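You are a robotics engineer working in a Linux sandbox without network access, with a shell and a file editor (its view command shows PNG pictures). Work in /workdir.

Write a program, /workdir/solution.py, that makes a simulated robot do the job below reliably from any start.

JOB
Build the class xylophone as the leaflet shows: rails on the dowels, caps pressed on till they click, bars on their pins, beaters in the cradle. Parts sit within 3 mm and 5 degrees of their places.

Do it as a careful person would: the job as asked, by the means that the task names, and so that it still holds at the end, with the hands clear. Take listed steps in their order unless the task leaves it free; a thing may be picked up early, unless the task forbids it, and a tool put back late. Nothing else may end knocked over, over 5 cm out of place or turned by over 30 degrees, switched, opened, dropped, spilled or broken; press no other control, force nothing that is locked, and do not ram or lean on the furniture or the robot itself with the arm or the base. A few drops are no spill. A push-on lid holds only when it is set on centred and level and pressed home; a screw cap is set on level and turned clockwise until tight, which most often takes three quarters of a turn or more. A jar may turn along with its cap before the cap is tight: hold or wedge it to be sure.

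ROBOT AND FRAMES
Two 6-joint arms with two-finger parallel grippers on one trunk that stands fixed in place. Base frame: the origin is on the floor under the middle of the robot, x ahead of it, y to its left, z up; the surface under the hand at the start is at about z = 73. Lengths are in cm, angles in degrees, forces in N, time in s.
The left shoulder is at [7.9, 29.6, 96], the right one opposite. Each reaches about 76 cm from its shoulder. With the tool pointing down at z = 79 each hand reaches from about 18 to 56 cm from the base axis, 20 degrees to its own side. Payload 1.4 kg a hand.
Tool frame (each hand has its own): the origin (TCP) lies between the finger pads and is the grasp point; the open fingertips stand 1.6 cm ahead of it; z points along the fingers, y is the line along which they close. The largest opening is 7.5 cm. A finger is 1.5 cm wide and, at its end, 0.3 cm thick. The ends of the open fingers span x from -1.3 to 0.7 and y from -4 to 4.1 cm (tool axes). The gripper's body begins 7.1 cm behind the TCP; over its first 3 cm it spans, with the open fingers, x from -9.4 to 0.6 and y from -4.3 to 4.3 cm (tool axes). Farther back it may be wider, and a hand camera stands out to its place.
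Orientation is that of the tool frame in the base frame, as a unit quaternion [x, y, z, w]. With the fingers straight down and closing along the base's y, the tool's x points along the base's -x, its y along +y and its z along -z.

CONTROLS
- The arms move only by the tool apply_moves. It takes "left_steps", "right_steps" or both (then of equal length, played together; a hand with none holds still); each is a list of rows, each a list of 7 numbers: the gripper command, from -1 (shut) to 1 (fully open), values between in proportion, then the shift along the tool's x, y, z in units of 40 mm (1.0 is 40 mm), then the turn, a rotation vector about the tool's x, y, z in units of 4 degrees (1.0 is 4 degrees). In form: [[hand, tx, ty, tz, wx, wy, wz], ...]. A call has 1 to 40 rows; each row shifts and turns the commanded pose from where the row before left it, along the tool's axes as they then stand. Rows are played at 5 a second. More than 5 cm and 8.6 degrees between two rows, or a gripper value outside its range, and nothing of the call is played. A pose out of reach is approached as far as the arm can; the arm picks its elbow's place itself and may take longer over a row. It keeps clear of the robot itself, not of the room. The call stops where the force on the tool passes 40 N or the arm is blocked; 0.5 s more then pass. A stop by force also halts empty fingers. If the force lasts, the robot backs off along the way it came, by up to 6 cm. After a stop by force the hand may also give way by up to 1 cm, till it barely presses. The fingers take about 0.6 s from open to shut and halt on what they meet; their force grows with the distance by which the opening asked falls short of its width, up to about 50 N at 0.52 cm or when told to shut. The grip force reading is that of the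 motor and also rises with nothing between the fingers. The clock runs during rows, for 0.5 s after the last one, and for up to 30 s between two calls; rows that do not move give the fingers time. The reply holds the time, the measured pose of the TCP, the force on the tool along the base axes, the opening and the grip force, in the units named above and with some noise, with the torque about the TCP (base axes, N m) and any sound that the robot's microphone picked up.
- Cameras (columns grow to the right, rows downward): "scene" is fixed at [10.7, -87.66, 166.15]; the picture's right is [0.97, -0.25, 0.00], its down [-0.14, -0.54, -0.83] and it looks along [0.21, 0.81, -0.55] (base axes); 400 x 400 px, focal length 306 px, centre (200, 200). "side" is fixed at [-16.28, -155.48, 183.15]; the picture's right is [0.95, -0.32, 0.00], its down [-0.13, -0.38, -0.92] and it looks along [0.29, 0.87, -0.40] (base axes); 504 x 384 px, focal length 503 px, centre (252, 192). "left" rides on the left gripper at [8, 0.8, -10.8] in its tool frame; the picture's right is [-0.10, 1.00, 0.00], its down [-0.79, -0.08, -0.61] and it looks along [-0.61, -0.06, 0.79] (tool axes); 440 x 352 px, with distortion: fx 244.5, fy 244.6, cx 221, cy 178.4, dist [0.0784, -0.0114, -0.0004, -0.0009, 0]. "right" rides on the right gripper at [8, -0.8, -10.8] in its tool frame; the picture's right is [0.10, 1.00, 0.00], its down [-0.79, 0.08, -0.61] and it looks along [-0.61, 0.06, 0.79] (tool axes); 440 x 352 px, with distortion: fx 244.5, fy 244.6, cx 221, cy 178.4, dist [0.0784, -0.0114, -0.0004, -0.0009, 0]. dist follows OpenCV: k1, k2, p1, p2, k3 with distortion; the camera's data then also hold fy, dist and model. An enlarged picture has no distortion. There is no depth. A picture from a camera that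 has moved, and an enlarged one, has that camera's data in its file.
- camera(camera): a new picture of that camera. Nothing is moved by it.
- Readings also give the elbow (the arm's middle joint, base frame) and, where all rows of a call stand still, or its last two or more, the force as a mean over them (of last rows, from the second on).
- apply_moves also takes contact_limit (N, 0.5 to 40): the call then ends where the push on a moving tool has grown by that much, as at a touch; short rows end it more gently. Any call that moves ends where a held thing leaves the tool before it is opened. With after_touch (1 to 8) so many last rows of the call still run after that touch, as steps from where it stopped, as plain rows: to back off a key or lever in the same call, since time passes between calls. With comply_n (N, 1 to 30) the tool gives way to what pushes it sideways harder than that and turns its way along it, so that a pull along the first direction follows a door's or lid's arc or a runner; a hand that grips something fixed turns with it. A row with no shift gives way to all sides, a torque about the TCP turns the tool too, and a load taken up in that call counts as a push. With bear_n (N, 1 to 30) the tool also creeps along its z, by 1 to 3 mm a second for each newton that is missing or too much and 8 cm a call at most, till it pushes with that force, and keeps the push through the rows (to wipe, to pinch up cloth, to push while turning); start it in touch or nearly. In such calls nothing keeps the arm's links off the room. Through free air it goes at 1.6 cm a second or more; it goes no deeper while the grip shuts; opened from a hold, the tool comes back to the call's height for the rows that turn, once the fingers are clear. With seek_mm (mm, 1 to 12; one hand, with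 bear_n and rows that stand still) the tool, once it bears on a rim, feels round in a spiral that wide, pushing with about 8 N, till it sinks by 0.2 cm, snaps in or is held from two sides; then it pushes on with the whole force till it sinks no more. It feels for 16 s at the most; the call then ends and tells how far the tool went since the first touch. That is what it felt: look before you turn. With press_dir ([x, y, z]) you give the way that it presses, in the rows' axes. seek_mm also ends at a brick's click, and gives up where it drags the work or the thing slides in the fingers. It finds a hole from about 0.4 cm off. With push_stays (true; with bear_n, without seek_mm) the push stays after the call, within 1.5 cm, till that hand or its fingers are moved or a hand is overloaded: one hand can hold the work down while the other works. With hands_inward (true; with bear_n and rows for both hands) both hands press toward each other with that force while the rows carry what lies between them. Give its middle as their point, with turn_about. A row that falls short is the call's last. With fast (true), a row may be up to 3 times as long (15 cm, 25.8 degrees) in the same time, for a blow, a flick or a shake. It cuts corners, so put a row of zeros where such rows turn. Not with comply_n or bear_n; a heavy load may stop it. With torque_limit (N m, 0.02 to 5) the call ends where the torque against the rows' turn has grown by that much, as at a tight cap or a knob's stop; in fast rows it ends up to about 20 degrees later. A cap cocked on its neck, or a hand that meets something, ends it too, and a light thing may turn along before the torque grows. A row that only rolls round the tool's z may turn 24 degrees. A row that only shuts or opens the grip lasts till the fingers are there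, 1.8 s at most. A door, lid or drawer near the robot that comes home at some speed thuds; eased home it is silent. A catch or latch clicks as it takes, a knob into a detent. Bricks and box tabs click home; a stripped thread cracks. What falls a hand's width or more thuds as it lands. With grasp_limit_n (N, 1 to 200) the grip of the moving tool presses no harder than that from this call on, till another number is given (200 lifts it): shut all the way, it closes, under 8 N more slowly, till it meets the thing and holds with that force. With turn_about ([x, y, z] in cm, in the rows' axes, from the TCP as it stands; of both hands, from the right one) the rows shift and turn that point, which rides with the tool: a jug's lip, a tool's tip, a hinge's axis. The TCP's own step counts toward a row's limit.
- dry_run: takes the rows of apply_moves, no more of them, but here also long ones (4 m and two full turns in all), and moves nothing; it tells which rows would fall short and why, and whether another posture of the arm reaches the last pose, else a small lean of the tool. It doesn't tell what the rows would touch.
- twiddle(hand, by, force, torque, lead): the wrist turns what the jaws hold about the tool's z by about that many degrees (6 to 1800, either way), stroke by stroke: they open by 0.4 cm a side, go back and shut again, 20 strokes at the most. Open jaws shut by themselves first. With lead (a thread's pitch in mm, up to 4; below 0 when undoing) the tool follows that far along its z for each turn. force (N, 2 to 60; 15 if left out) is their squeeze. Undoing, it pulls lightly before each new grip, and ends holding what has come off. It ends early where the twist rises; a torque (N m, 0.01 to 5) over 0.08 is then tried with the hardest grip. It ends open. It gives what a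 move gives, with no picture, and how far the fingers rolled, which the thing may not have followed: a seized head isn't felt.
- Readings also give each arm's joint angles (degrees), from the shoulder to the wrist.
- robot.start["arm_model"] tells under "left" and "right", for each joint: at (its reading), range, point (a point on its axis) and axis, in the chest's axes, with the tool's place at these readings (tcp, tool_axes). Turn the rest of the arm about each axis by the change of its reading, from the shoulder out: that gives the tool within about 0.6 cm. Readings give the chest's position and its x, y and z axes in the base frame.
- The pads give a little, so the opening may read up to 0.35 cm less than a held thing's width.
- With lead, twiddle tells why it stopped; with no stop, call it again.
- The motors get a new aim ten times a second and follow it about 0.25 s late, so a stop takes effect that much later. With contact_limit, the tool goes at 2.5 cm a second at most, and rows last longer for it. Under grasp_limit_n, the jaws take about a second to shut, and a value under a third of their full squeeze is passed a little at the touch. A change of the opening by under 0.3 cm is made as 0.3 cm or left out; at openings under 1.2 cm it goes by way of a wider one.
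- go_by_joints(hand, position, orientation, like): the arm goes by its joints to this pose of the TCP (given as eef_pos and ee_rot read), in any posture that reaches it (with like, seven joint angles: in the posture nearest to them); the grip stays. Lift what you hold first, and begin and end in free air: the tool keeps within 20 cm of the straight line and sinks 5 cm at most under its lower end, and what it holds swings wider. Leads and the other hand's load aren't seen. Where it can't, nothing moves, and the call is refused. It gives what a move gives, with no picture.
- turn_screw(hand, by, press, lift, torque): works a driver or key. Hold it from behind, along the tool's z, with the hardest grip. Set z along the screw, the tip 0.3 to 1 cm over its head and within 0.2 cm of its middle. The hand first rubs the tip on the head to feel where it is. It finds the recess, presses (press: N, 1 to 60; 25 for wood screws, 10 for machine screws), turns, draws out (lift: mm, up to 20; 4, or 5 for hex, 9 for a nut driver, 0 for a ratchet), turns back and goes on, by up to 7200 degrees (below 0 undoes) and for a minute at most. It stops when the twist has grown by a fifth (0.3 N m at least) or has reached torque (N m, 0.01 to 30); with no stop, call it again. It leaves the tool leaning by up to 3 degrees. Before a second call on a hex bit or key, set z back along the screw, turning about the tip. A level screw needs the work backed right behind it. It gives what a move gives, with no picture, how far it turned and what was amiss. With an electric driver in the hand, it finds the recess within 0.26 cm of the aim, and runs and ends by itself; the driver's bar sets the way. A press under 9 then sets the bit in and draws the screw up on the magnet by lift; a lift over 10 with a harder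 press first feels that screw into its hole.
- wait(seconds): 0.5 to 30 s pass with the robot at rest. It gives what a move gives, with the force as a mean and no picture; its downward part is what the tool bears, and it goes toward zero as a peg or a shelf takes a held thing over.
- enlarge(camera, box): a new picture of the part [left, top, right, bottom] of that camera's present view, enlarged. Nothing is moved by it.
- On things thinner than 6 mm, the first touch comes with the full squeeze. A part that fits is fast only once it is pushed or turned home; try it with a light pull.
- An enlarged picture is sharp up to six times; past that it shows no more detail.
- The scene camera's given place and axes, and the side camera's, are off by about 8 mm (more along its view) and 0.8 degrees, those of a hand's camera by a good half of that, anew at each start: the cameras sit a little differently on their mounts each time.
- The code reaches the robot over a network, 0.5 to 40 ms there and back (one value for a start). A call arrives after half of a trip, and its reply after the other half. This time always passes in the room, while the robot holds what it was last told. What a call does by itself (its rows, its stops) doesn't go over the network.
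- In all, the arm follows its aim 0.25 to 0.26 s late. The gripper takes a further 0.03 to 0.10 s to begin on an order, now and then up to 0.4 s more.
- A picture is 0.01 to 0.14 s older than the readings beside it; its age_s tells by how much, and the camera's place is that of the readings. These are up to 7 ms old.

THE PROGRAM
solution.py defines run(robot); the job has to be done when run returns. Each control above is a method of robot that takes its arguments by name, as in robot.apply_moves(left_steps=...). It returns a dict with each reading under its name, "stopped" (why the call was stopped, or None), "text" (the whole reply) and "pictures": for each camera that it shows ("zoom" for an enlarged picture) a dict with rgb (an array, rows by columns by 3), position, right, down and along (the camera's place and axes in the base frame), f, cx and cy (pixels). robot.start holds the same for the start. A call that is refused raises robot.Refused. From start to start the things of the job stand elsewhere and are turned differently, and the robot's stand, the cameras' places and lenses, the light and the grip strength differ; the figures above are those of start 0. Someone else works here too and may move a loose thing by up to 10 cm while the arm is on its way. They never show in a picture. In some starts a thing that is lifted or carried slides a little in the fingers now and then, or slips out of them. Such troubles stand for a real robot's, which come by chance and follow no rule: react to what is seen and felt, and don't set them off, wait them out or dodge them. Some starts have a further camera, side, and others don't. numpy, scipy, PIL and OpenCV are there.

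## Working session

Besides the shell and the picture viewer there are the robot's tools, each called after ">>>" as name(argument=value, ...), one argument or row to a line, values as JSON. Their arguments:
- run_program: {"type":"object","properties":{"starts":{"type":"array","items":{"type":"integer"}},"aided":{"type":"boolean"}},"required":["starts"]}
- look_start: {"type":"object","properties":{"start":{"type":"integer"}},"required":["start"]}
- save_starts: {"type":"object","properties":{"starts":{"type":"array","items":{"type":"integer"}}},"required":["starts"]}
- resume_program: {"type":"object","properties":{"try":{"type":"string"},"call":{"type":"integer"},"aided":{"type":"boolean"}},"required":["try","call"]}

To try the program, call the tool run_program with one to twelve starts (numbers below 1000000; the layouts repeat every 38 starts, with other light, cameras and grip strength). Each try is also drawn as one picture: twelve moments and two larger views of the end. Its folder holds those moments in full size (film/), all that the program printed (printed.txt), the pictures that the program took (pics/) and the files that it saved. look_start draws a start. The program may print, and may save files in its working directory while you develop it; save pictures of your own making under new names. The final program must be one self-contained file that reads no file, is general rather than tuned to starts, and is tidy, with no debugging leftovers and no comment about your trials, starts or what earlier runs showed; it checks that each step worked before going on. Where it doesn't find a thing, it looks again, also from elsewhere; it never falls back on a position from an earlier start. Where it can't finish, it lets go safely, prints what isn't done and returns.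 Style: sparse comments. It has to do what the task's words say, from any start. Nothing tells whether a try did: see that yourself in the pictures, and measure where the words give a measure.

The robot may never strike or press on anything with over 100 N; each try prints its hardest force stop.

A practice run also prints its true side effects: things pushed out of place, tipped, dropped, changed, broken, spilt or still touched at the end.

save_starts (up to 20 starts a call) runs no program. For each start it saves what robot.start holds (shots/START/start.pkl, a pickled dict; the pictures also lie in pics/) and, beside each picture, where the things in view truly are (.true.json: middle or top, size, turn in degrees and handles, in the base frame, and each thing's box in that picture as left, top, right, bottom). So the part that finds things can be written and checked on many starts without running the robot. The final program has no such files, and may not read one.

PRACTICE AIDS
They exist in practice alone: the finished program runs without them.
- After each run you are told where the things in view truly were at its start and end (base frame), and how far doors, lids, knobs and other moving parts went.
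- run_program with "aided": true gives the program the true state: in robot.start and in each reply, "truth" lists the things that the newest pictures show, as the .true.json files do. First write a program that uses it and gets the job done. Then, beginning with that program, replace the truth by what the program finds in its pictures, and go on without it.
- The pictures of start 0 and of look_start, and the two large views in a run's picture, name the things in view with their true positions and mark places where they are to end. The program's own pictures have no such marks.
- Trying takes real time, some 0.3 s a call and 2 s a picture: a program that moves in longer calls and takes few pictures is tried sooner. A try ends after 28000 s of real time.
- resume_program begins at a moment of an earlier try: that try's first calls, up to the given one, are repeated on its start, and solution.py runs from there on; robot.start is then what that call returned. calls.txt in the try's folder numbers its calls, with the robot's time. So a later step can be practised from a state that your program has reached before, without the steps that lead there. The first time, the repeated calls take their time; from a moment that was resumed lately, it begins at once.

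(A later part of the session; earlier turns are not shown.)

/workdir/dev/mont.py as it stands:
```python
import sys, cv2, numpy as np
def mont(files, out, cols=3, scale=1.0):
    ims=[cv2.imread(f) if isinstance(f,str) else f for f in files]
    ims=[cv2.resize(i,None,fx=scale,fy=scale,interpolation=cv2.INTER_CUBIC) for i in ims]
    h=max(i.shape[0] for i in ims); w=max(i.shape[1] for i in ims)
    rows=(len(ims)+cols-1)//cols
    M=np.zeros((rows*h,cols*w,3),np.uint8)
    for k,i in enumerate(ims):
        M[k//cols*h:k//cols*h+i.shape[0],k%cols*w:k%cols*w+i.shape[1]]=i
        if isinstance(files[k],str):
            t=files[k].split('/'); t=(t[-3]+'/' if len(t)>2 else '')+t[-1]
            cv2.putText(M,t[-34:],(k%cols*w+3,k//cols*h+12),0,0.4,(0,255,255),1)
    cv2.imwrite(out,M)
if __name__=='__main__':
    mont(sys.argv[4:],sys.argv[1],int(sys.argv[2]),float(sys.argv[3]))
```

```bash
cd /workdir; cut -c1-210 runs/016_start47/log.txt
```

```text
[3 5] eye 0.8927038626609443 [  7.63   1.19 -10.48]
[4 5]   reg l OK 0.87/163 [0.01 0.19 0.09] [-0.61 -0.47 -1.27] sd [0.07 0.11 0.1 ]
[6 7]   reg l OK 0.79/241 [0.27 0.02 0.02] [ 0.64 -0.1  -0.11] sd [0.05 0.07 0.07]
[9 14] eye 0.8203445447087777 [  8.19  -0.51 -10.88]
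[10 14]   reg r OK 0.92/188 [ 0.09 -0.25  0.31] [-0.58 -1.58  6.51] sd [0.07 0.07 0.08]
[12 16]   reg r OK 0.83/253 [ 1.19  0.22 -0.01] [-0.37  0.07  0.01] sd [0.05 0.06 0.07]
[12 16] PICK rail right at [34.3 -6.  74.2] pitch 25 yaw 0 cost 1.4 open 4.6 to [57.16 -6.   78.2 ]
[13 18]   fingers 4.59 -> 4.60
[16 20]   reg r OK 0.92/401 [ 0.01 -0.24 -0.02] [-0.14  0.16  0.14] sd [0.03 0.04 0.03]
[16 20]   see lying rail 0.85/581 [ 0.01 -0.01 -0.04] [-0.06 -0.02 -0.06] box [-14.59  -0.01  -0.04] truth-est [-0.    0.01  0.  ] yaw -90/-90.1 tilt 0
[18 23]      step z 78.73 [-0.16 -0.05 -0.09] [-0.44  0.68  0.16] F [-2.5 -4.   1.3]
[19 24]      step z 78.39 [-0.05 -0.02 -0.  ] [-0.5   0.58 -0.09] F [0.3 0.5 0.3]
[20 24]      step z 78.07 [0.17 0.19 0.09] [ 0.2  -0.27  0.18] F [ 0.2 -0.5  3.8]
[21 25]      step z 77.53 [-0.05 -0.04 -0.04] [-0.5   0.46 -0.07] F [-1.3 -2.9  1.1]
[23 25]   reg r OK 0.94/316 [ 0.02 -0.03  0.02] [0.02 0.22 0.09] sd [0.02 0.03 0.03]
[23 25]   see lying rail 0.83/566 [ 0.04 -0.02  0.02] [0.06 0.02 0.14] box [-14.55  -0.03  -0.02] truth-est [-0.05  0.03 -0.02] yaw -90/-89.9 tilt 0
[24 27]   fingers 0.00 -> 3.44
[25 28] PUT rail [8.26 0.   4.  ] True
[28 34]   reg r OK 0.99/298 [ 0.04  0.02 -0.11] [-0.01  0.12  0.03] sd [0.08 0.08 0.08]
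[28 34]   see held rail 0.74/513 [-0.15  0.02  0.05] [0.3  0.97 0.36] box [7.95 0.06 8.2 ] truth-est [ 0.13 -0.06 -0.23] yaw -93/-93.0 tilt 0
[29 35]      step z 85.66 [-0.03 -0.04  0.33] [-0.21  0.79 -0.2 ] F [-2.6 -1.5 -0.3]
[30 36]      step z 85.19 [-0.05 -0.06  0.24] [-0.46  1.28 -0.03] F [-12.5  -5.2  -2.3]
[31 36]      step z 85.15 [ 0.06 -0.01  0.58] [-0.46  1.28 -0.06] F [-1.2 -0.7 -1.4]
[32 37]      step z 83.38 [-0.17 -0.03 -0.82] [-0.04  0.99 -0.  ] F [10.7  4.  -0.4]
[34 37]   reg r FAIL 0.91/16 [0. 0. 0.] [0. 0. 0.] sd [0.09 0.13 0.09]
[34 37]   see held rail 0.77/676 [-0.07 -0.01  0.06] [ 0.13 -0.05  0.24] box [ 7.97 -0.03  5.91] truth-est [ 0.1  -0.07 -0.35] yaw -94/-93.2 tilt 0
[35 39]      step z 82.85 [-0.18 -0.06 -0.3 ] [0.08 0.72 0.12] F [11.1  5.  -0.2]
[36 39]      step z 82.59 [-0.15 -0.03  0.09] [0.18 0.6  0.21] F [6.6 2.3 0.8]
[37 40]      step z 82.42 [-0.14 -0.08  0.27] [0.09 0.47 0.06] F [2.4 1.8 0.8]
[38 41]      step z 82.02 [-0.16 -0.08  0.22] [0.16 0.35 0.1 ] F [3.5 0.4 2.2]
[39 42]      step z 81.73 [-0.12 -0.03  0.29] [ 0.45 -0.15  0.31] F [6.8 4.7 1.6]
[40 42]   fingers 3.99 -> 4.00
[43 44]   reg r OK 0.95/165 [-0.04  0.03 -0.08] [-0.04  0.08  0.05] sd [0.08 0.08 0.08]
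[43 44]   see lying rail 0.78/780 [-0.07  0.01  0.16] [ 0.03 -0.48  0.07] box [8.19 0.01 4.16] truth-est [ 0.13 -0.11 -0.2 ] yaw -94/-93.5 tilt 0
[43 44] PICK rail right at [30.3 -6.  74.2] pitch 10 yaw 0 cost 0.3 open 4.6 to [49.12 -6.   78.2 ]
[44 46]   fingers 4.59 -> 4.64
[47 49]   reg r OK 0.94/296 [ 0.1  -0.04 -0.04] [-0.14  0.25  0.  ] sd [0.02 0.04 0.04]
[47 49]   see lying rail 0.75/519 [ 0.02 -0.03  0.02] [ 0.1  -0.6   0.03] box [-18.58  -0.03   0.02] truth-est [-0.01  0.03 -0.05] yaw -90/-90.0 tilt 0
[49 52]      step z 79.06 [-0.    0.04  0.19] [-0.08 -0.04 -0.02] F [-0.1 -1.3  1.3]
[50 52]      step z 78.47 [0.01 0.08 0.02] [-0.17  0.2   0.05] F [-1.5 -2.1  1.8]
[51 53]      step z 77.91 [-0.   -0.03 -0.11] [-0.18 -0.15 -0.03] F [-1.8 -1.8  2.4]
[52 54]      step z 77.57 [ 0.05  0.01 -0.02] [-0.3  -0.04 -0.01] F [1.1 1.  0.4]
[54 54]   reg r OK 0.92/230 [-0.09 -0.07  0.02] [-0.16  0.18 -0.05] sd [0.02 0.05 0.03]
[54 54]   see lying rail 0.77/496 [ 0.07  0.01 -0.08] [0.1  0.06 0.15] box [-18.51  -0.01  -0.07] truth-est [-0.08  0.02  0.03] yaw -90/-89.8 tilt 0
[55 55]   fingers 0.00 -> 3.40
[56 57] PUT rail [0.23 0.   4.  ] True
[59 62]   reg r OK 0.82/615 [0.07 0.02 0.05] [-0.06 -0.18 -0.03] sd [0.02 0.03 0.03]
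[59 62]   see held rail 0.82/780 [-0.18 -0.02  0.03] [-0.34  0.66 -0.04] box [ 0.4  -0.05  8.44] truth-est [-0.01  0.03 -0.08] yaw -87/-86.7 tilt 1
[60 62]      step z 85.96 [ 0.09 -0.01  0.27] [-0.57  0.44 -0.17] F [-1.7  0.1 -0.5]
[61 63]      step z 85.65 [ 0.04 -0.02  0.31] [-0.68  0.78 -0.03] F [-5.8 -2.3 -0.1]
[62 64]      step z 85.30 [0.17 0.07 0.31] [-0.67  0.91 -0.06] F [-7.9 -3.5 -1.6]
[63 65]      step z 83.71 [-0.05 -0.08 -0.94] [-0.55  0.59 -0.11] F [ 9.5  5.9 -1.1]
[64 66]      step z 83.71 [-0.07 -0.08 -0.59] [-0.45  0.48 -0.04] F [ 3.6  1.  -0.7]
[66 66]   reg r OK 0.85/555 [ 0.01  0.03 -0.08] [-0.04 -0.02  0.04] sd [0.02 0.03 0.02]
[66 66]   see held rail 0.84/839 [ 0.   -0.01  0.  ] [-0.02 -0.27 -0.01] box [ 0.11 -0.08  6.01] truth-est [-0.02 -0.03 -0.05] yaw -87/-86.5 tilt 1
[67 66]      step z 83.58 [0.02 0.04 0.28] [-0.27  0.07 -0.01] F [-0.7 -0.9  0. ]
[68 67]      step z 83.44 [0.04 0.03 0.36] [-0.29 -0.04  0.09] F [3.1 2.8 1.1]
[69 68]      step z 83.25 [0.01 0.01 0.18] [-0.28 -0.04  0.1 ] F [3.7 2.3 0.9]
[70 69]      step z 82.89 [0.04 0.01 0.19] [-0.27 -0.15 -0.  ] F [ 1.8  1.7 -0.6]
[71 70]      step z 82.61 [ 0.05 -0.01  0.28] [-0.3  -0.26  0.01] F [8.3 4.7 0.6]
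[72 70]      step z 82.01 [0.03 0.03 0.04] [-0.06 -0.38 -0.01] F [ 2.7  1.3 -0.1]
[73 71]      step z 81.74 [ 0.02 -0.01  0.14] [-0.06 -0.5   0.06] F [ 5.5  4.4 -1.1]
[74 72]   fingers 3.99 -> 4.00
[77 74]   reg r OK 0.89/518 [ 0.   -0.03 -0.02] [-0.04  0.02  0.01] sd [0.02 0.03 0.03]
[77 74]   see lying rail 0.87/955 [ 0.05 -0.    0.05] [0.05 0.12 0.04] box [ 0.27 -0.    4.05] truth-est [-0.08  0.01 -0.09] yaw -87/-86.4 tilt 0
[77 74] PICK cap left at [42.4 20.  74.2] pitch 25 yaw 33 cost 1.1 open 3.1 to [58.13  9.7  79.35]
[78 79]   fingers 3.06 -> 3.04
[82 86]   reg l OK 0.89/137 [-0.33  0.14  0.28] [-0.19  0.02  0.05] sd [0.05 0.03 0.03]
[82 86]   see lying cap 1.00/77 [-0.22  0.05  0.05] [-0.02  0.02 -0.  ] box [-6.72 26.05  0.05] truth-est [ 0.22 -0.05 -0.05] yaw -72/-72.0 tilt 0
[84 89]      step z 77.20 [-0.24  0.06 -0.17] [ 0.06  0.8  -0.09] F [ 0.3 -1.6 -0.2]
[85 90]      step z 77.03 [ 0.05 -0.02  0.03] [-0.04  0.28 -0.  ] F [-1.  -0.3  2.2]
[86 90]      step z 76.56 [ 0.03  0.   -0.06] [ 0.06  0.42 -0.07] F [-1.4  0.7  1.5]
[87 91]      step z 76.28 [ 0.15 -0.04  0.03] [-0.01  0.28  0.07] F [-4.3  2.   2.5]
[89 91]   reg l OK 0.88/72 [0.1  0.01 0.02] [-0.05 -0.05 -0.  ] sd [0.04 0.03 0.03]
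[89 91]   see lying cap 0.81/75 [-0.13 -0.04  0.04] [-0.05 -0.02  0.  ] box [-6.85 26.01  0.08] truth-est [ 0.35 -0.01 -0.08] yaw -72/-72.0 tilt 0
[90 92]   fingers 0.00 -> 1.52
[91 94] PUT cap [ 9.23 15.7   5.15] True
[94 99]   reg l OK 0.78/722 [-0.01  0.17  0.07] [ 0.34 -0.69  0.1 ] sd [0.03 0.02 0.02]
[94 99]   see held cap 1.00/44 [ 0.07 -0.07  0.09] [-0.01 -0.01 -0.  ] box [ 9.17 15.56  8.59] truth-est [ 0.14 -0.05 -0.09] yaw -149/-149.6 tilt 0
[95 100]      step z 84.62 [-0.08 -0.17  0.39] [-0.05 -0.78  0.14] F [-3.3  0.6 -1.5]
[96 101]      step z 84.10 [-0.07 -0.08  0.24] [ 0.05 -0.43  0.26] F [-11.    2.2  -2. ]
[97 101]      step z 84.02 [-0.01 -0.02  0.54] [ 0.32 -0.57  0.05] F [-11.6   3.7  -0.7]
[98 102]      step z 83.85 [ 0.07 -0.04  0.75] [ 0.27 -0.67  0.11] F [-0.4  1.1  1.6]
[99 103]      step z 83.50 [ 0.12 -0.1   0.77] [ 0.13 -0.73  0.05] F [ 0.8 -0.5  3. ]
[101 103]   reg l OK 0.78/709 [0.02 0.07 0.01] [-0.02 -0.03  0.06] sd [0.02 0.02 0.02]
[101 103]   see held cap 1.00/44 [ 0.01 -0.01 -0.01] [-0.  0. -0.] box [ 9.46 15.67  7.48] truth-est [ 0.06 -0.06 -0.08] yaw -150/-149.9 tilt 0
[102 104]      step z 83.28 [-0.05  0.04  0.12] [ 0.3  -0.2   0.23] F [-10.    4.   -1.2]
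[103 105]      step z 83.04 [ 0.21 -0.06  0.23] [ 0.31 -0.35 -0.15] F [-7.2  1.8 -1.3]
[104 105]      step z 82.82 [ 0.12 -0.02  0.37] [ 0.38 -0.12 -0.02] F [ 8.  -2.7  1.7]
[105 106]      step z 82.32 [-0.1   0.06  0.23] [ 0.67  0.62 -0.15] F [-11.6   4.7  -0.4]
[106 107]      step z 82.26 [0.04 0.01 0.52] [0.71 0.88 0.11] F [-2.8  0.5 -0.4]
[107 108]      step z 82.25 [ 0.04 -0.02  0.49] [ 0.64  0.88 -0.18] F [-6.   1.8 -0.4]
[108 108]      step z 82.26 [ 0.03 -0.02  0.51] [ 0.64  0.88 -0.22] F [-3.8  1.1  0.8]
[109 109]      step z 82.25 [-0.05 -0.    0.49] [0.71 0.88 0.05] F [-9.5  3.1  0.7]
[110 110]      step z 82.26 [-0.04 -0.08  0.51] [0.71 0.88 0.04] F [-3.7  1.5  0.9]
[111 110]      step z 82.26 [ 0.08 -0.09  0.5 ] [0.71 0.88 0.05] F [ 4.9 -3.2  2.1]
[112 111]      step z 82.17 [-0.02  0.01  0.41] [ 0.64  1.26 -0.1 ] F [-9.4  3.1 -0.6]
[113 112]      step z 82.17 [0.03 0.04 0.5 ] [ 0.54  1.31 -0.1 ] F [-9.1  3.2 -1.3]
[114 113]      step z 82.18 [-0.08  0.04  0.51] [ 0.54  1.31 -0.03] F [-5.3 -0.3  0.3]
[115 114]      step z 82.15 [-0.2  -0.03  0.47] [ 0.74  1.47 -0.05] F [-8.   3.   1.2]
[116 114]      step z 82.22 [-0.17 -0.17  0.57] [ 0.03 -0.23 -0.14] F [ 9.  -4.6  2.3]
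[117 115]      step z 82.15 [-0.01 -0.15  0.43] [-0.05 -0.44 -0.07] F [11.1 -4.2  2. ]
[118 116]      step z 81.57 [-0.02  0.01 -0.09] [-0.3  -0.31  0.13] F [11.1 -4.1 -0.2]
[119 117]      step z 81.54 [-0.15  0.01  0.35] [-0.33 -0.68  0.15] F [11.2 -4.2  2.6]
[120 118]      bear [-0. -0. -5.] [57.66  9.95 81.39] F [-2.31  0.81  3.38] gap 1.52 
[121 120]      bear [ -0.  -0. -10.] [57.61 10.   81.25] F [ 2.76 -0.89 10.23] gap 1.52 
[122 121]      bear [ -0.  -0. -15.] [57.58  9.98 81.08] F [-3.44  1.37 14.72] gap 1.52 
[123 123]    REPLY {'heard': 'snap'}
[123 123]      bear [ -0.  -0. -20.] [57.49 10.01 80.86] F [ 0.07  0.03 19.7 ] gap 1.52 
[124 124]      bear [ -0.  -0. -25.] [57.27 10.06 80.52] F [-1.96  0.86 24.45] gap 1.52 
[125 126]    REPLY {'stopped': 'stopped in row 5 (left hand): the arm was blocked; the commanded pose is now the measured one', 'stops so far': 1, 'stopped in row 5 (left hand)': 'the arm was blocked; the comma
[126 127]    REPLY {'stops so far': 1}
```

```bash
cd /workdir; cut -c1-190 runs/016_start44/log.txt | sed -n 7,95p; ls runs/016_start44/*.jpg | xargs -n1 basename | tr '\n' ' '
```

```text
[12 16] PICK rail left at [29.3  4.  74.2] pitch 10 yaw 0 cost 2.9 open 4.6 to [52.16  4.   78.2 ]
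[13 18]   fingers 4.59 -> 4.60
[17 25]   reg l OK 0.93/342 [ 0.09  0.07 -0.1 ] [ 0.11  0.12 -0.08] sd [0.03 0.04 0.04]
[17 25]   see lying rail 0.75/496 [ 0.02 -0.   -0.07] [-0.07 -0.19 -0.01] box [-14.58  -0.    -0.07] truth-est [-0.02  0.    0.03] yaw -90/-90.0 tilt 0
[19 28]      step z 78.64 [ 0.08  0.   -0.05] [ 0.05  0.54 -0.06] F [-0.8 -1.   1.1]
[20 29]      step z 78.40 [ 0.05 -0.02  0.11] [-0.4   0.19 -0.11] F [ 1.1 -1.9  1.2]
[21 29]      step z 77.90 [ 0.03 -0.03 -0.  ] [-0.3   0.43  0.01] F [-0.6 -0.2  1.9]
[22 30]      step z 77.51 [ 0.06 -0.04 -0.  ] [-0.18  0.54 -0.1 ] F [-1.6  0.   1.7]
[24 30]   reg l OK 0.93/283 [0.01 0.   0.03] [ 0.07  0.07 -0.02] sd [0.02 0.03 0.03]
[24 30]   see lying rail 0.78/479 [ 0.03  0.01 -0.02] [0.08 0.07 0.05] box [-14.55   0.    -0.08] truth-est [-0.05 -0.    0.05] yaw -90/-90.0 tilt 0
[25 32]   fingers 0.00 -> 3.40
[26 33] PUT rail [8.26 0.   4.  ] True
[29 39]   reg l OK 0.96/168 [ 0.04 -0.09  0.1 ] [-0.04 -0.04 -0.01] sd [0.09 0.06 0.11]
[29 39]   see held rail 0.77/593 [-0.05  0.01  0.04] [-0.11  1.02 -0.12] box [8.36 0.25 8.38] truth-est [ 0.11 -0.05 -0.31] yaw -93/-93.0 tilt 0
[30 40]      step z 85.67 [0.12 0.19 0.13] [0.63 0.79 0.18] F [ 3.8 -0.9  1.1]
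[31 41]      step z 85.48 [ 0.05 -0.02  0.36] [-0.03  1.27 -0.06] F [-4.7  2.1 -0.7]
[32 42]      step z 84.13 [-0.25  0.17 -0.57] [-0.15  0.58 -0.07] F [11.2 -4.5 -0.5]
[33 43]      step z 84.08 [-0.27  0.16 -0.21] [-0.15  0.69 -0.05] F [-4.3  3.  -1.7]
[35 43]   reg l OK 0.73/36 [ 0.43  1.98 -0.13] [0.08 0.21 1.14] sd [0.07 0.06 0.1 ]
[35 43]   see held rail 0.76/653 [ 0.01 -0.    0.04] [-0.22 -0.03  0.03] box [8.49 2.13 6.37] truth-est [-0.52 -2.03 -0.21] yaw -93/-92.4 tilt 0
[36 44]      step z 83.91 [-0.07  0.84  0.32] [ 0.11 -0.02  0.13] F [-3.2  4.9  0.9]
[37 45]      step z 83.88 [-0.07  0.82  0.61] [ 0.11 -0.02  0.13] F [2.3 2.8 4. ]
[38 45]      step z 83.88 [-0.07  0.82  0.5 ] [ 0.11 -0.02  0.13] F [1.2 3.4 4.1]
[39 46]      step z 83.88 [-0.07  0.82  0.5 ] [ 0.11 -0.02  0.13] F [0.84 3.26 3.62]
[40 47]      step z 83.86 [-0.19  0.82  0.48] [ 0.11 -0.02  0.12] F [-5.4  5.4  2.3]
[41 48]      step z 83.90 [-0.12  0.71  0.54] [ 0.1  -0.02  0.12] F [5.8 0.6 4.4]
[42 48]      step z 83.89 [-0.01  0.7   0.49] [0.11 0.09 0.  ] F [-4.3  5.5  1.4]
[43 49]      step z 83.88 [0.05 0.8  0.49] [0.11 0.09 0.01] F [-5.7  6.5  1.7]
[44 50]      step z 83.88 [-0.02  0.9   0.5 ] [0.11 0.09 0.02] F [-7.8  6.9  1.2]
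[45 50]      step z 83.89 [-0.11  0.89  0.51] [0.11 0.08 0.02] F [3.7 1.3 4.1]
[46 51]      step z 83.87 [-0.27  0.78  0.48] [0.11 0.08 0.  ] F [-9.   7.1  1.3]
[47 52]      step z 83.86 [-0.15  0.6   0.5 ] [0.21 0.19 0.03] F [-11.7   7.7   0.9]
[48 53]      step z 83.90 [0.08 0.59 0.54] [0.21 0.19 0.02] F [-0.4  3.1  3. ]
[49 53]      step z 83.90 [0.19 0.77 0.5 ] [0.21 0.19 0.03] F [2.4 1.3 2.6]
[50 54]      step z 83.88 [0.08 0.94 0.48] [0.2  0.3  0.03] F [-12.8   9.7   0.8]
[51 55]      step z 83.88 [-0.15  0.94  0.5 ] [0.2  0.3  0.03] F [3.  2.8 2.3]
[54 56]   reg l OK 0.74/113 [-0.03  0.11 -0.09] [ 0.09  0.08 -0.01] sd [0.08 0.06 0.1 ]
[54 56]   see held rail 0.76/606 [-0.   -0.02  0.05] [-0.35 -0.35 -0.08] box [8.24 0.87 8.23] truth-est [-0.14 -1.27  0.04] yaw -94/-93.6 tilt 1
[55 57]      step z 85.30 [-0.06  0.1  -0.11] [-0.    0.09  0.24] F [-9.1  4.3 -2.7]
[56 58]      step z 85.01 [ 0.05 -0.06 -0.01] [-0.24  0.4   0.11] F [-8.4  3.8 -2.3]
[57 59]      step z 84.63 [-0.09  0.03 -0.01] [0.08 0.96 0.02] F [ 2.1 -1.  -1. ]
[58 60]      step z 84.51 [-0.04  0.02  0.25] [ 0.09  0.95 -0.06] F [-11.    4.4  -1.2]
[60 60]   reg l OK 0.70/33 [0.19 0.86 0.15] [0.03 0.06 0.72] sd [0.08 0.07 0.1 ]
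[60 60]   see held rail 0.79/643 [-0.02  0.    0.02] [-0.09  0.06 -0.04] box [8.39 0.91 7.07] truth-est [-0.42 -2.1  -0.11] yaw -94/-92.9 tilt 0
[61 61]      step z 84.24 [ 0.14 -0.04 -0.05] [0.39 0.74 0.01] F [ 8.4 -3.   0.2]
[62 62]      step z 84.36 [-0.14 -0.06  0.42] [ 0.25  1.41 -0.16] F [-8.8  4.8 -1.4]
[63 62]      step z 84.27 [ 0.07 -0.05  0.68] [0.46 1.05 0.05] F [-6.4  3.6 -0.3]
[64 63]      step z 84.09 [-0.02 -0.11  0.32] [ 0.33  1.5  -0.09] F [-8.9  4.4 -0.2]
[65 64]      step z 83.64 [-0.02 -0.33  0.04] [-1.05 -0.74 -0.22] F [11.1 -5.8  0.5]
[66 65]      step z 83.49 [-0.14 -0.34  0.36] [-1.16 -0.96 -0.24] F [ 5.6 -2.3  2.8]
[67 65]      step z 83.40 [-0.1  -0.45  0.41] [-1.16 -0.85 -0.19] F [-10.4   5.6  -1.8]
[68 66]      step z 83.42 [-0.02 -0.38  0.39] [-1.26 -0.86 -0.35] F [-8.8  3.8  0.1]
[69 67]      step z 83.41 [-0.01 -0.38  0.75] [-1.17 -0.74 -0.22] F [ 0.5 -0.7  3.7]
[70 68]   fingers 3.99 -> 4.01
[73 70]   reg l OK 0.66/172 [-0.14  0.06 -0.1 ] [ 0.11  0.22 -0.02] sd [0.08 0.06 0.1 ]
[73 70]   see lying rail 0.82/800 [-0.06 -0.52  1.17] [-4.22  1.   -0.29] box [ 8.2  -0.52  5.17] truth-est [-0.12 -1.3   0.1 ] yaw -94/-93.8 tilt 4
[73 70] PICK rail left at [25.3  4.  74.2] pitch -0 yaw 0 cost 0.6 open 4.6 to [44.12  4.   78.2 ]
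[74 71]   fingers 4.59 -> 4.62
[77 74]   reg l OK 0.89/212 [-0.21  0.15  0.  ] [ 0.56  0.16 -0.29] sd [0.03 0.06 0.04]
[77 74]   see lying rail 0.75/533 [ 0.04 -0.06  0.04] [-0.15 -0.24  0.03] box [-18.56  -0.06   0.04] truth-est [-0.03  0.06 -0.08] yaw -90/-90.0 tilt 0
[79 77]      step z 78.85 [0.02 0.04 0.06] [0.08 0.64 0.1 ] F [-1.9  0.9  2.7]
[80 78]      step z 78.35 [ 0.07 -0.01 -0.02] [-0.38  0.27  0.03] F [-1.4  1.3  3.1]
[81 79]      step z 78.03 [-0.    0.06  0.07] [-0.07  0.62  0.1 ] F [-0.7  0.6  2.1]
[82 79]      step z 77.61 [ 0.09 -0.02  0.06] [-0.08  0.61  0.14] F [-1.   1.3  1.4]
[84 79]   reg l OK 0.90/174 [-0.13 -0.02  0.02] [ 0.11  0.08 -0.15] sd [0.02 0.06 0.04]
[84 79]   see lying rail 0.74/454 [ 0.    0.05 -0.01] [-0.15 -0.12 -0.15] box [-18.56  -0.02   0.03] truth-est [-0.03  0.01 -0.07] yaw -90/-90.1 tilt 0
[85 81]   fingers 0.00 -> 3.40
[86 82] PUT rail [0.23 0.   4.  ] True
[89 87]   reg l OK 0.74/458 [-0.29 -0.57  0.08] [ 0.13 -0.6  -0.29] sd [0.03 0.04 0.03]
[89 87]   see held rail 0.84/804 [-0.04  0.02  0.08] [-0.15  1.48  0.04] box [ 0.05 -0.59  8.45] truth-est [ 0.02 -0.22 -0.09] yaw -86/-86.6 tilt 1
[90 88]      step z 85.88 [ 0.14 -0.    0.27] [0.2  0.91 0.24] F [-1.  -0.9 -0.4]
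[91 89]      step z 85.57 [0.02 0.   0.32] [ 0.03  1.46 -0.09] F [-6.1  4.2 -1.2]
[92 90]      step z 84.14 [-0.2   0.22 -0.76] [-0.31  1.19 -0.  ] F [10.6 -7.3 -1.7]
[93 90]      step z 84.39 [ 0.07  0.15 -0.16] [ 0.02  0.1  -0.13] F [-1.3  2.4 -1.3]
[94 91]      step z 83.99 [-0.02 -0.01 -0.21] [-0.57  0.31  0.23] F [-5.5  3.5 -2.4]
[96 91]   reg l OK 0.80/414 [-0.19 -0.33 -0.05] [ 0.18  0.04 -0.37] sd [0.02 0.03 0.02]
[96 91]   see held rail 0.84/799 [-0.04  0.06  0.07] [ 0.05 -0.15  0.03] box [-0.02 -0.29  6.48] truth-est [ 0.02 -0.31 -0.11] yaw -86/-86.6 tilt 0
[97 92]      step z 83.80 [-0.06 -0.17  0.28] [ 0.03 -0.34 -0.2 ] F [ 0.2  0.1 -0.7]
[98 93]      step z 83.80 [-0.05 -0.19  0.67] [-0.07 -0.46 -0.2 ] F [ 7.8 -3.9  2.1]
[99 94]      step z 83.80 [-0.05 -0.18  0.5 ] [-0.07 -0.46 -0.18] F [ 5.5 -3.9  1.2]
[100 94]      step z 83.80 [-0.05 -0.18  0.5 ] [-0.07 -0.46 -0.18] F [ 5.4 -3.5  2.3]
[101 95]      step z 83.78 [-0.11  0.01  0.48] [-0.19 -0.57  0.13] F [-1.4  0.4  0.2]
[102 96]      step z 83.80 [-0.04 -0.1   0.52] [-0.2  -0.57  0.13] F [ 5.7 -4.5  2.3]
[103 96]      step z 83.82 [ 0.08 -0.05  0.52] [-0.18 -0.79  0.08] F [ 9.  -7.3  3.2]
[104 97]      step z 83.83 [0.11 0.02 0.51] [-0.31 -0.69  0.15] F [ 9.7 -7.   2.7]
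[105 98]      step z 83.73 [0.03 0.17 0.4 ] [-0.19 -0.68  0.15] F [-5.2  2.6  2.4]
[106 99]      step z 83.74 [-0.1   0.13  0.51] [-0.32 -0.57  0.1 ] F [-4.4  2.6  1.9]
[107 99]      step z 83.72 [-0.19  0.06  0.48] [-0.2  -0.68 -0.1 ] F [-6.7  4.7  1.2]
[108 100]      step z 83.75 [-0.08 -0.14  0.53] [-0.2  -0.68 -0.04] F [ 3.9 -2.5  4.1]
v0017_lying_rail.jpg v0024_lying_rail.jpg v0029_held_rail.jpg v0035_held_rail.jpg v0054_held_rail.jpg v0060_held_rail.jpg v0073_lying_rail.jpg v0077_lying_rail.jpg v0084_lying_rail.jpg v0089_held_rail.jpg v0096_held_rail.jpg v0115_held_rail.jpg v0120_held_rail.jpg v0140_held_rail.jpg v0146_held_rail.jpg v0163_lying_rail.jpg v0167_lying_cap.jpg v0175_lying_cap.jpg v0180_held_cap.jpg v0186_held_cap.jpg v0213_lying_cap.jpg 
```

```bash
cd /workdir; R=runs/016_start44; python3 dev/mont.py tmp/m.png 2 1 $R/v0029_held_rail.jpg $R/v0035_held_rail.jpg $R/v0089_held_rail.jpg runs/016_start47/v0034_held_rail.jpg $R/v0180_held_cap.jpg $R/v0167_lying_cap.jpg
```

```text
(no output)
```

View /workdir/tmp/m.png

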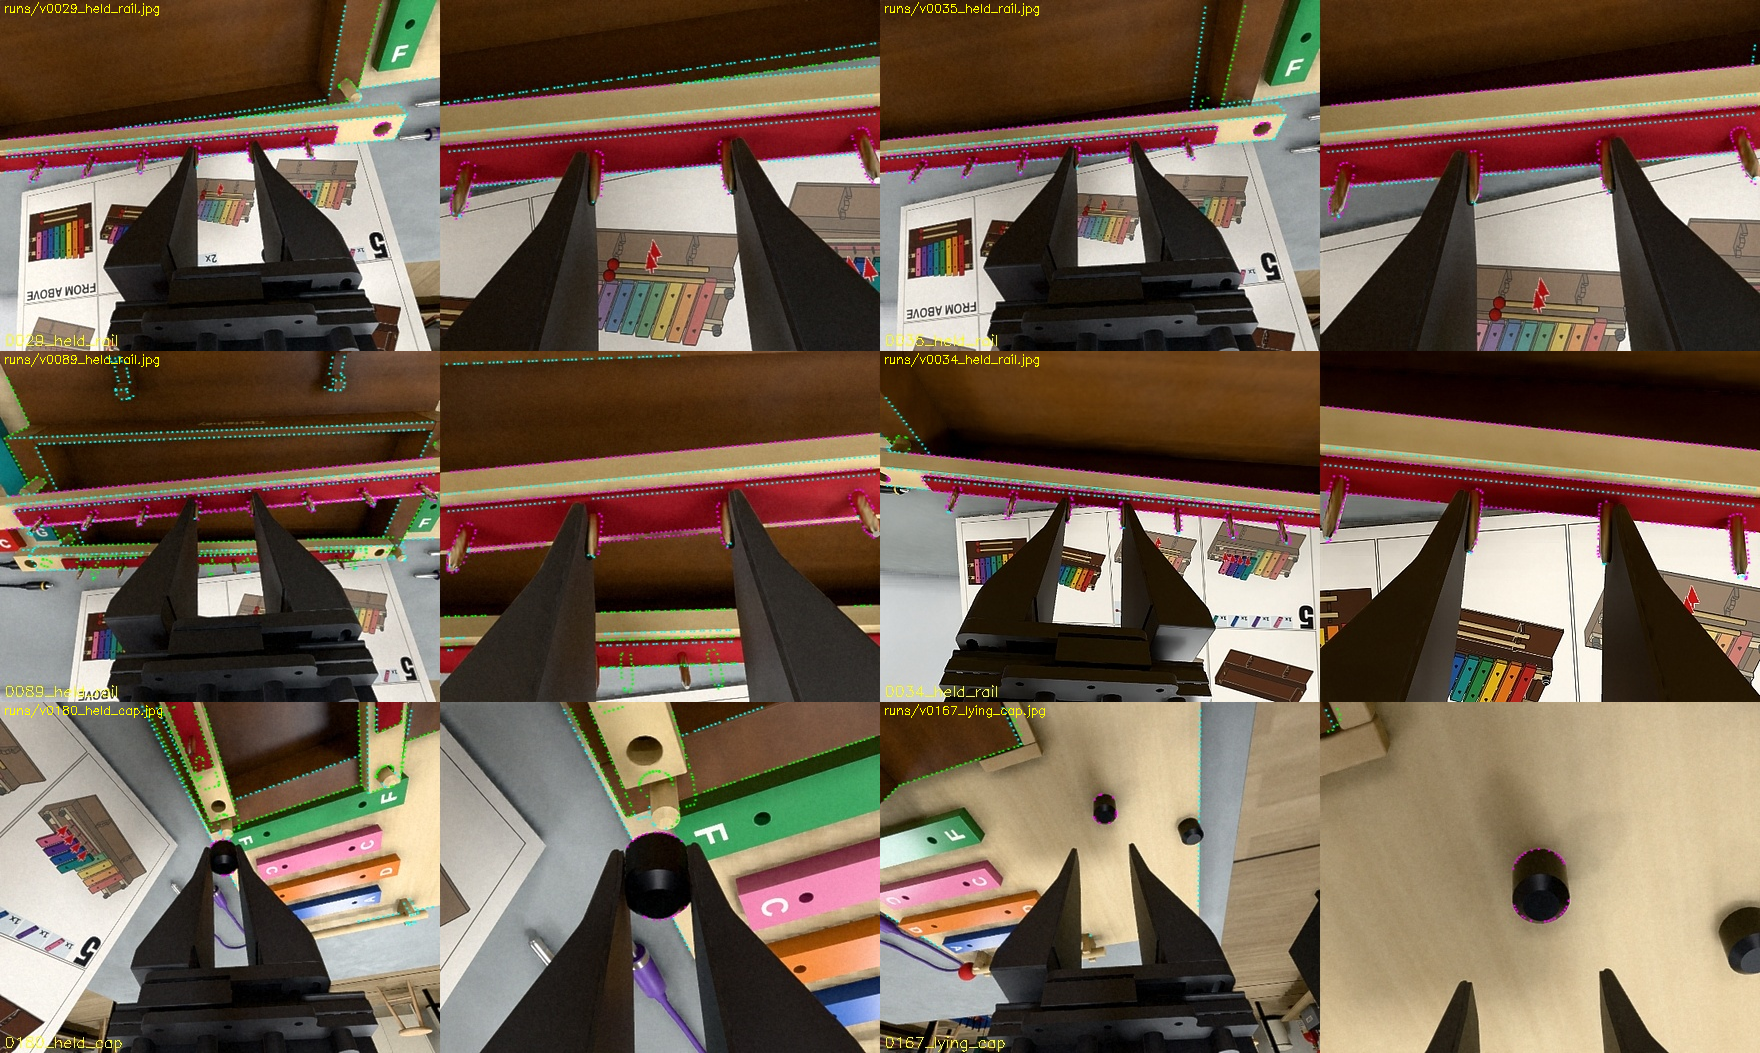

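```bash
cd /workdir; cut -c1-170 runs/016_start44/log.txt | tail -52 | grep -v "step z 82.[23]"; grep -n "blocked" runs/016_start47/log.txt | cut -c1-900; tail -5 runs/016_start47/calls.txt | cut -c1-300
```

```text
[159 134]      step z 81.74 [0.   0.24 0.32] [ 0.1  -0.14 -0.03] F [-2.5  2.7  1.7]
[160 135]   fingers 3.99 -> 4.01
[163 137]   reg l OK 0.78/348 [-0.14 -0.23 -0.09] [ 0.07  0.01 -0.28] sd [0.02 0.03 0.02]
[163 137]   see lying rail 0.86/913 [-0.05 -0.02  0.04] [-0.2   0.06 -0.03] box [ 0.18 -0.02  4.04] truth-est [-0.08 -0.09 -0.08] yaw -87/-86.5 tilt 0
[163 137] PICK cap left at [29.7 26.1 74.2] pitch 10 yaw 80 cost 0.1 open 3.1 to [53.13 19.7  79.35]
[164 141]   fingers 3.06 -> 3.00
[167 145]   reg l OK 0.64/48 [-0.01  0.13 -0.26] [ 0.41  0.27 -0.16] sd [0.04 0.03 0.04]
[167 145]   see lying cap 0.96/51 [-0.05  0.04  0.02] [-0.03  0.04 -0.  ] box [-14.25  22.14   0.02] truth-est [ 0.05 -0.04 -0.02] yaw 5/5.0 tilt 0
[169 148]      step z 77.61 [-0.06  0.03  0.02] [0.38 0.39 0.2 ] F [-1.2  1.5  1.5]
[170 148]      step z 77.33 [ 0.07 -0.    0.09] [ 0.29  0.18 -0.17] F [0.3 1.7 2.3]
[171 149]      step z 77.02 [-0.05  0.01  0.13] [ 0.4   0.72 -0.08] F [-1.6  0.9  2.2]
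[172 150]      step z 76.57 [-0.03 -0.    0.02] [ 0.29  0.16 -0.14] F [0.4 0.9 2.8]
[173 151]      step z 76.20 [-0.15  0.01 -0.01] [ 0.4   0.7  -0.07] F [-1.8  1.1  1.7]
[175 151]   reg l OK 0.61/46 [-0.13  0.02 -0.23] [ 0.33  0.19 -0.13] sd [0.03 0.03 0.04]
[175 151]   see lying cap 0.96/65 [-0.1  -0.16 -0.05] [ 0.05 -0.03 -0.  ] box [-14.35  21.97  -0.03] truth-est [0.15 0.13 0.03] yaw 5/5.0 tilt 0
[176 152]   fingers 0.00 -> 1.50
[177 153] PUT cap [ 9.23 15.7   5.15] True
[180 159]   reg l OK 0.68/384 [ 0.11 -0.45 -0.15] [-0.32 -0.04 -0.07] sd [0.02 0.03 0.02]
[180 159]   see held cap 1.00/40 [-0.    0.05 -0.02] [ 0.48 -0.16  0.01] box [ 9.31 15.07  8.31] truth-est [-0.   -0.07 -0.11] yaw -1/-0.1 tilt 0
[181 160]      step z 84.23 [ 0.05 -0.08  0.34] [ 0.19 -0.62 -0.32] F [ 1.4 -0.4  1.7]
[182 161]      step z 84.03 [0.08 0.03 0.55] [ 0.61 -0.45  0.07] F [-5.6  1.   0.5]
[183 161]      step z 83.49 [-0.07 -0.06  0.41] [ 0.28  0.15 -0.13] F [-6.3  1.3 -0.8]
[184 162]      step z 83.05 [-0.07  0.01  0.37] [0.56 0.51 0.12] F [-5.9  1.2  0. ]
[186 162]   reg l OK 0.63/382 [-0.04 -0.2  -0.02] [-0.08  0.07 -0.16] sd [0.02 0.02 0.02]
[186 162]   see held cap 1.00/43 [ 0.01  0.02 -0.02] [ 0.37 -0.13 -0.  ] box [ 9.2  15.52  7.  ] truth-est [-0.01 -0.11 -0.1 ] yaw -1/-0.1 tilt 2
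[187 163]      step z 83.02 [-0.05 -0.05  0.45] [0.23 0.66 0.04] F [-5.   0.4 -0.2]
[188 164]      step z 82.77 [-0.06  0.06  0.64] [0.58 0.79 0.02] F [-4.4  1.2 -0.2]
[194 168]      step z 82.18 [ 0.05 -0.05  0.41] [0.63 1.26 0.06] F [ 3.9 -1.6  0.8]
[195 169]      step z 82.15 [0.05 0.04 0.47] [0.57 1.35 0.05] F [ 2.  -0.5  1.6]
[196 169]      step z 82.17 [0.01 0.1  0.51] [0.39 1.21 0.1 ] F [ 3.4 -0.9  1. ]
[197 170]      step z 82.15 [-0.13  0.15  0.48] [0.57 1.35 0.08] F [-4.1  1.5 -0.1]
[198 171]      step z 82.09 [-0.23  0.06  0.44] [0.68 1.56 0.14] F [-8.9  1.3 -0.1]
[199 172]      step z 82.12 [-0.15 -0.08  0.53] [ 0.36  1.6  -0.2 ] F [-3.4 -0.4  0.2]
[200 172]      step z 81.80 [0.02 0.06 0.19] [ 0.31 -0.64 -0.06] F [ 9.6 -2.6 -1. ]
[201 173]      step z 81.62 [-0.06  0.11  0.14] [-0.2 -0.9 -0.1] F [10.9 -2.9 -0.4]
[202 174]      step z 81.53 [-0.12  0.13  0.38] [-0.19 -0.9  -0.06] F [-0.8  0.2  1.6]
[203 175]      bear [-0. -0. -5.] [52.97 19.72 81.5 ] F [ 2.02 -0.29  5.2 ] gap 1.5 
[204 177]      bear [ -0.  -0. -10.] [52.95 19.74 81.4 ] F [ 5.14 -1.12  9.81] gap 1.5 
[205 178]      bear [ -0.  -0. -15.] [52.91 19.72 81.32] F [ 3.54 -0.75 14.64] gap 1.5 
[206 180]      bear [ -0.  -0. -20.] [52.85 19.74 81.19] F [-0.29  0.44 18.58] gap 1.5 
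[207 181]      bear [ -0.  -0. -25.] [52.66 19.77 81.  ] F [-1.3   0.63 23.06] gap 1.5 
[208 183]    REPLY {'heard': 'snap'}
[208 183]      bear [ -0.  -0. -30.] [52.52 19.84 80.51] F [-1.    0.51 27.08] gap 1.5 
[209 184]      bear [-0. -0. -0.] [52.96 19.71 81.42] F [-0.24  0.68  2.07] gap 1.5 
[210 186]   fingers 1.96 -> 1.99
[213 188]   reg l OK 0.63/421 [ 0.01 -0.22 -0.15] [ 0.04  0.21 -0.08] sd [0.02 0.03 0.02]
[213 188]   see lying cap 0.86/56 [-0.    0.06  0.03] [-0.03  0.01  0.  ] box [ 9.22 15.76  5.18] truth-est [-0.02 -0.16  0.02] yaw -1/-0.0 tilt 0
111:[125 126]    REPLY {'stopped': 'stopped in row 5 (left hand): the arm was blocked; the commanded pose is now the measured one', 'stops so far': 1, 'stopped in row 5 (left hand)': 'the arm was blocked; the commanded pose is now the measured one'}
122 121.4 s apply_moves
123 122.9 s apply_moves
124 124.4 s apply_moves
125 125.9 s apply_moves
126 126.7 s go_by_joints
```

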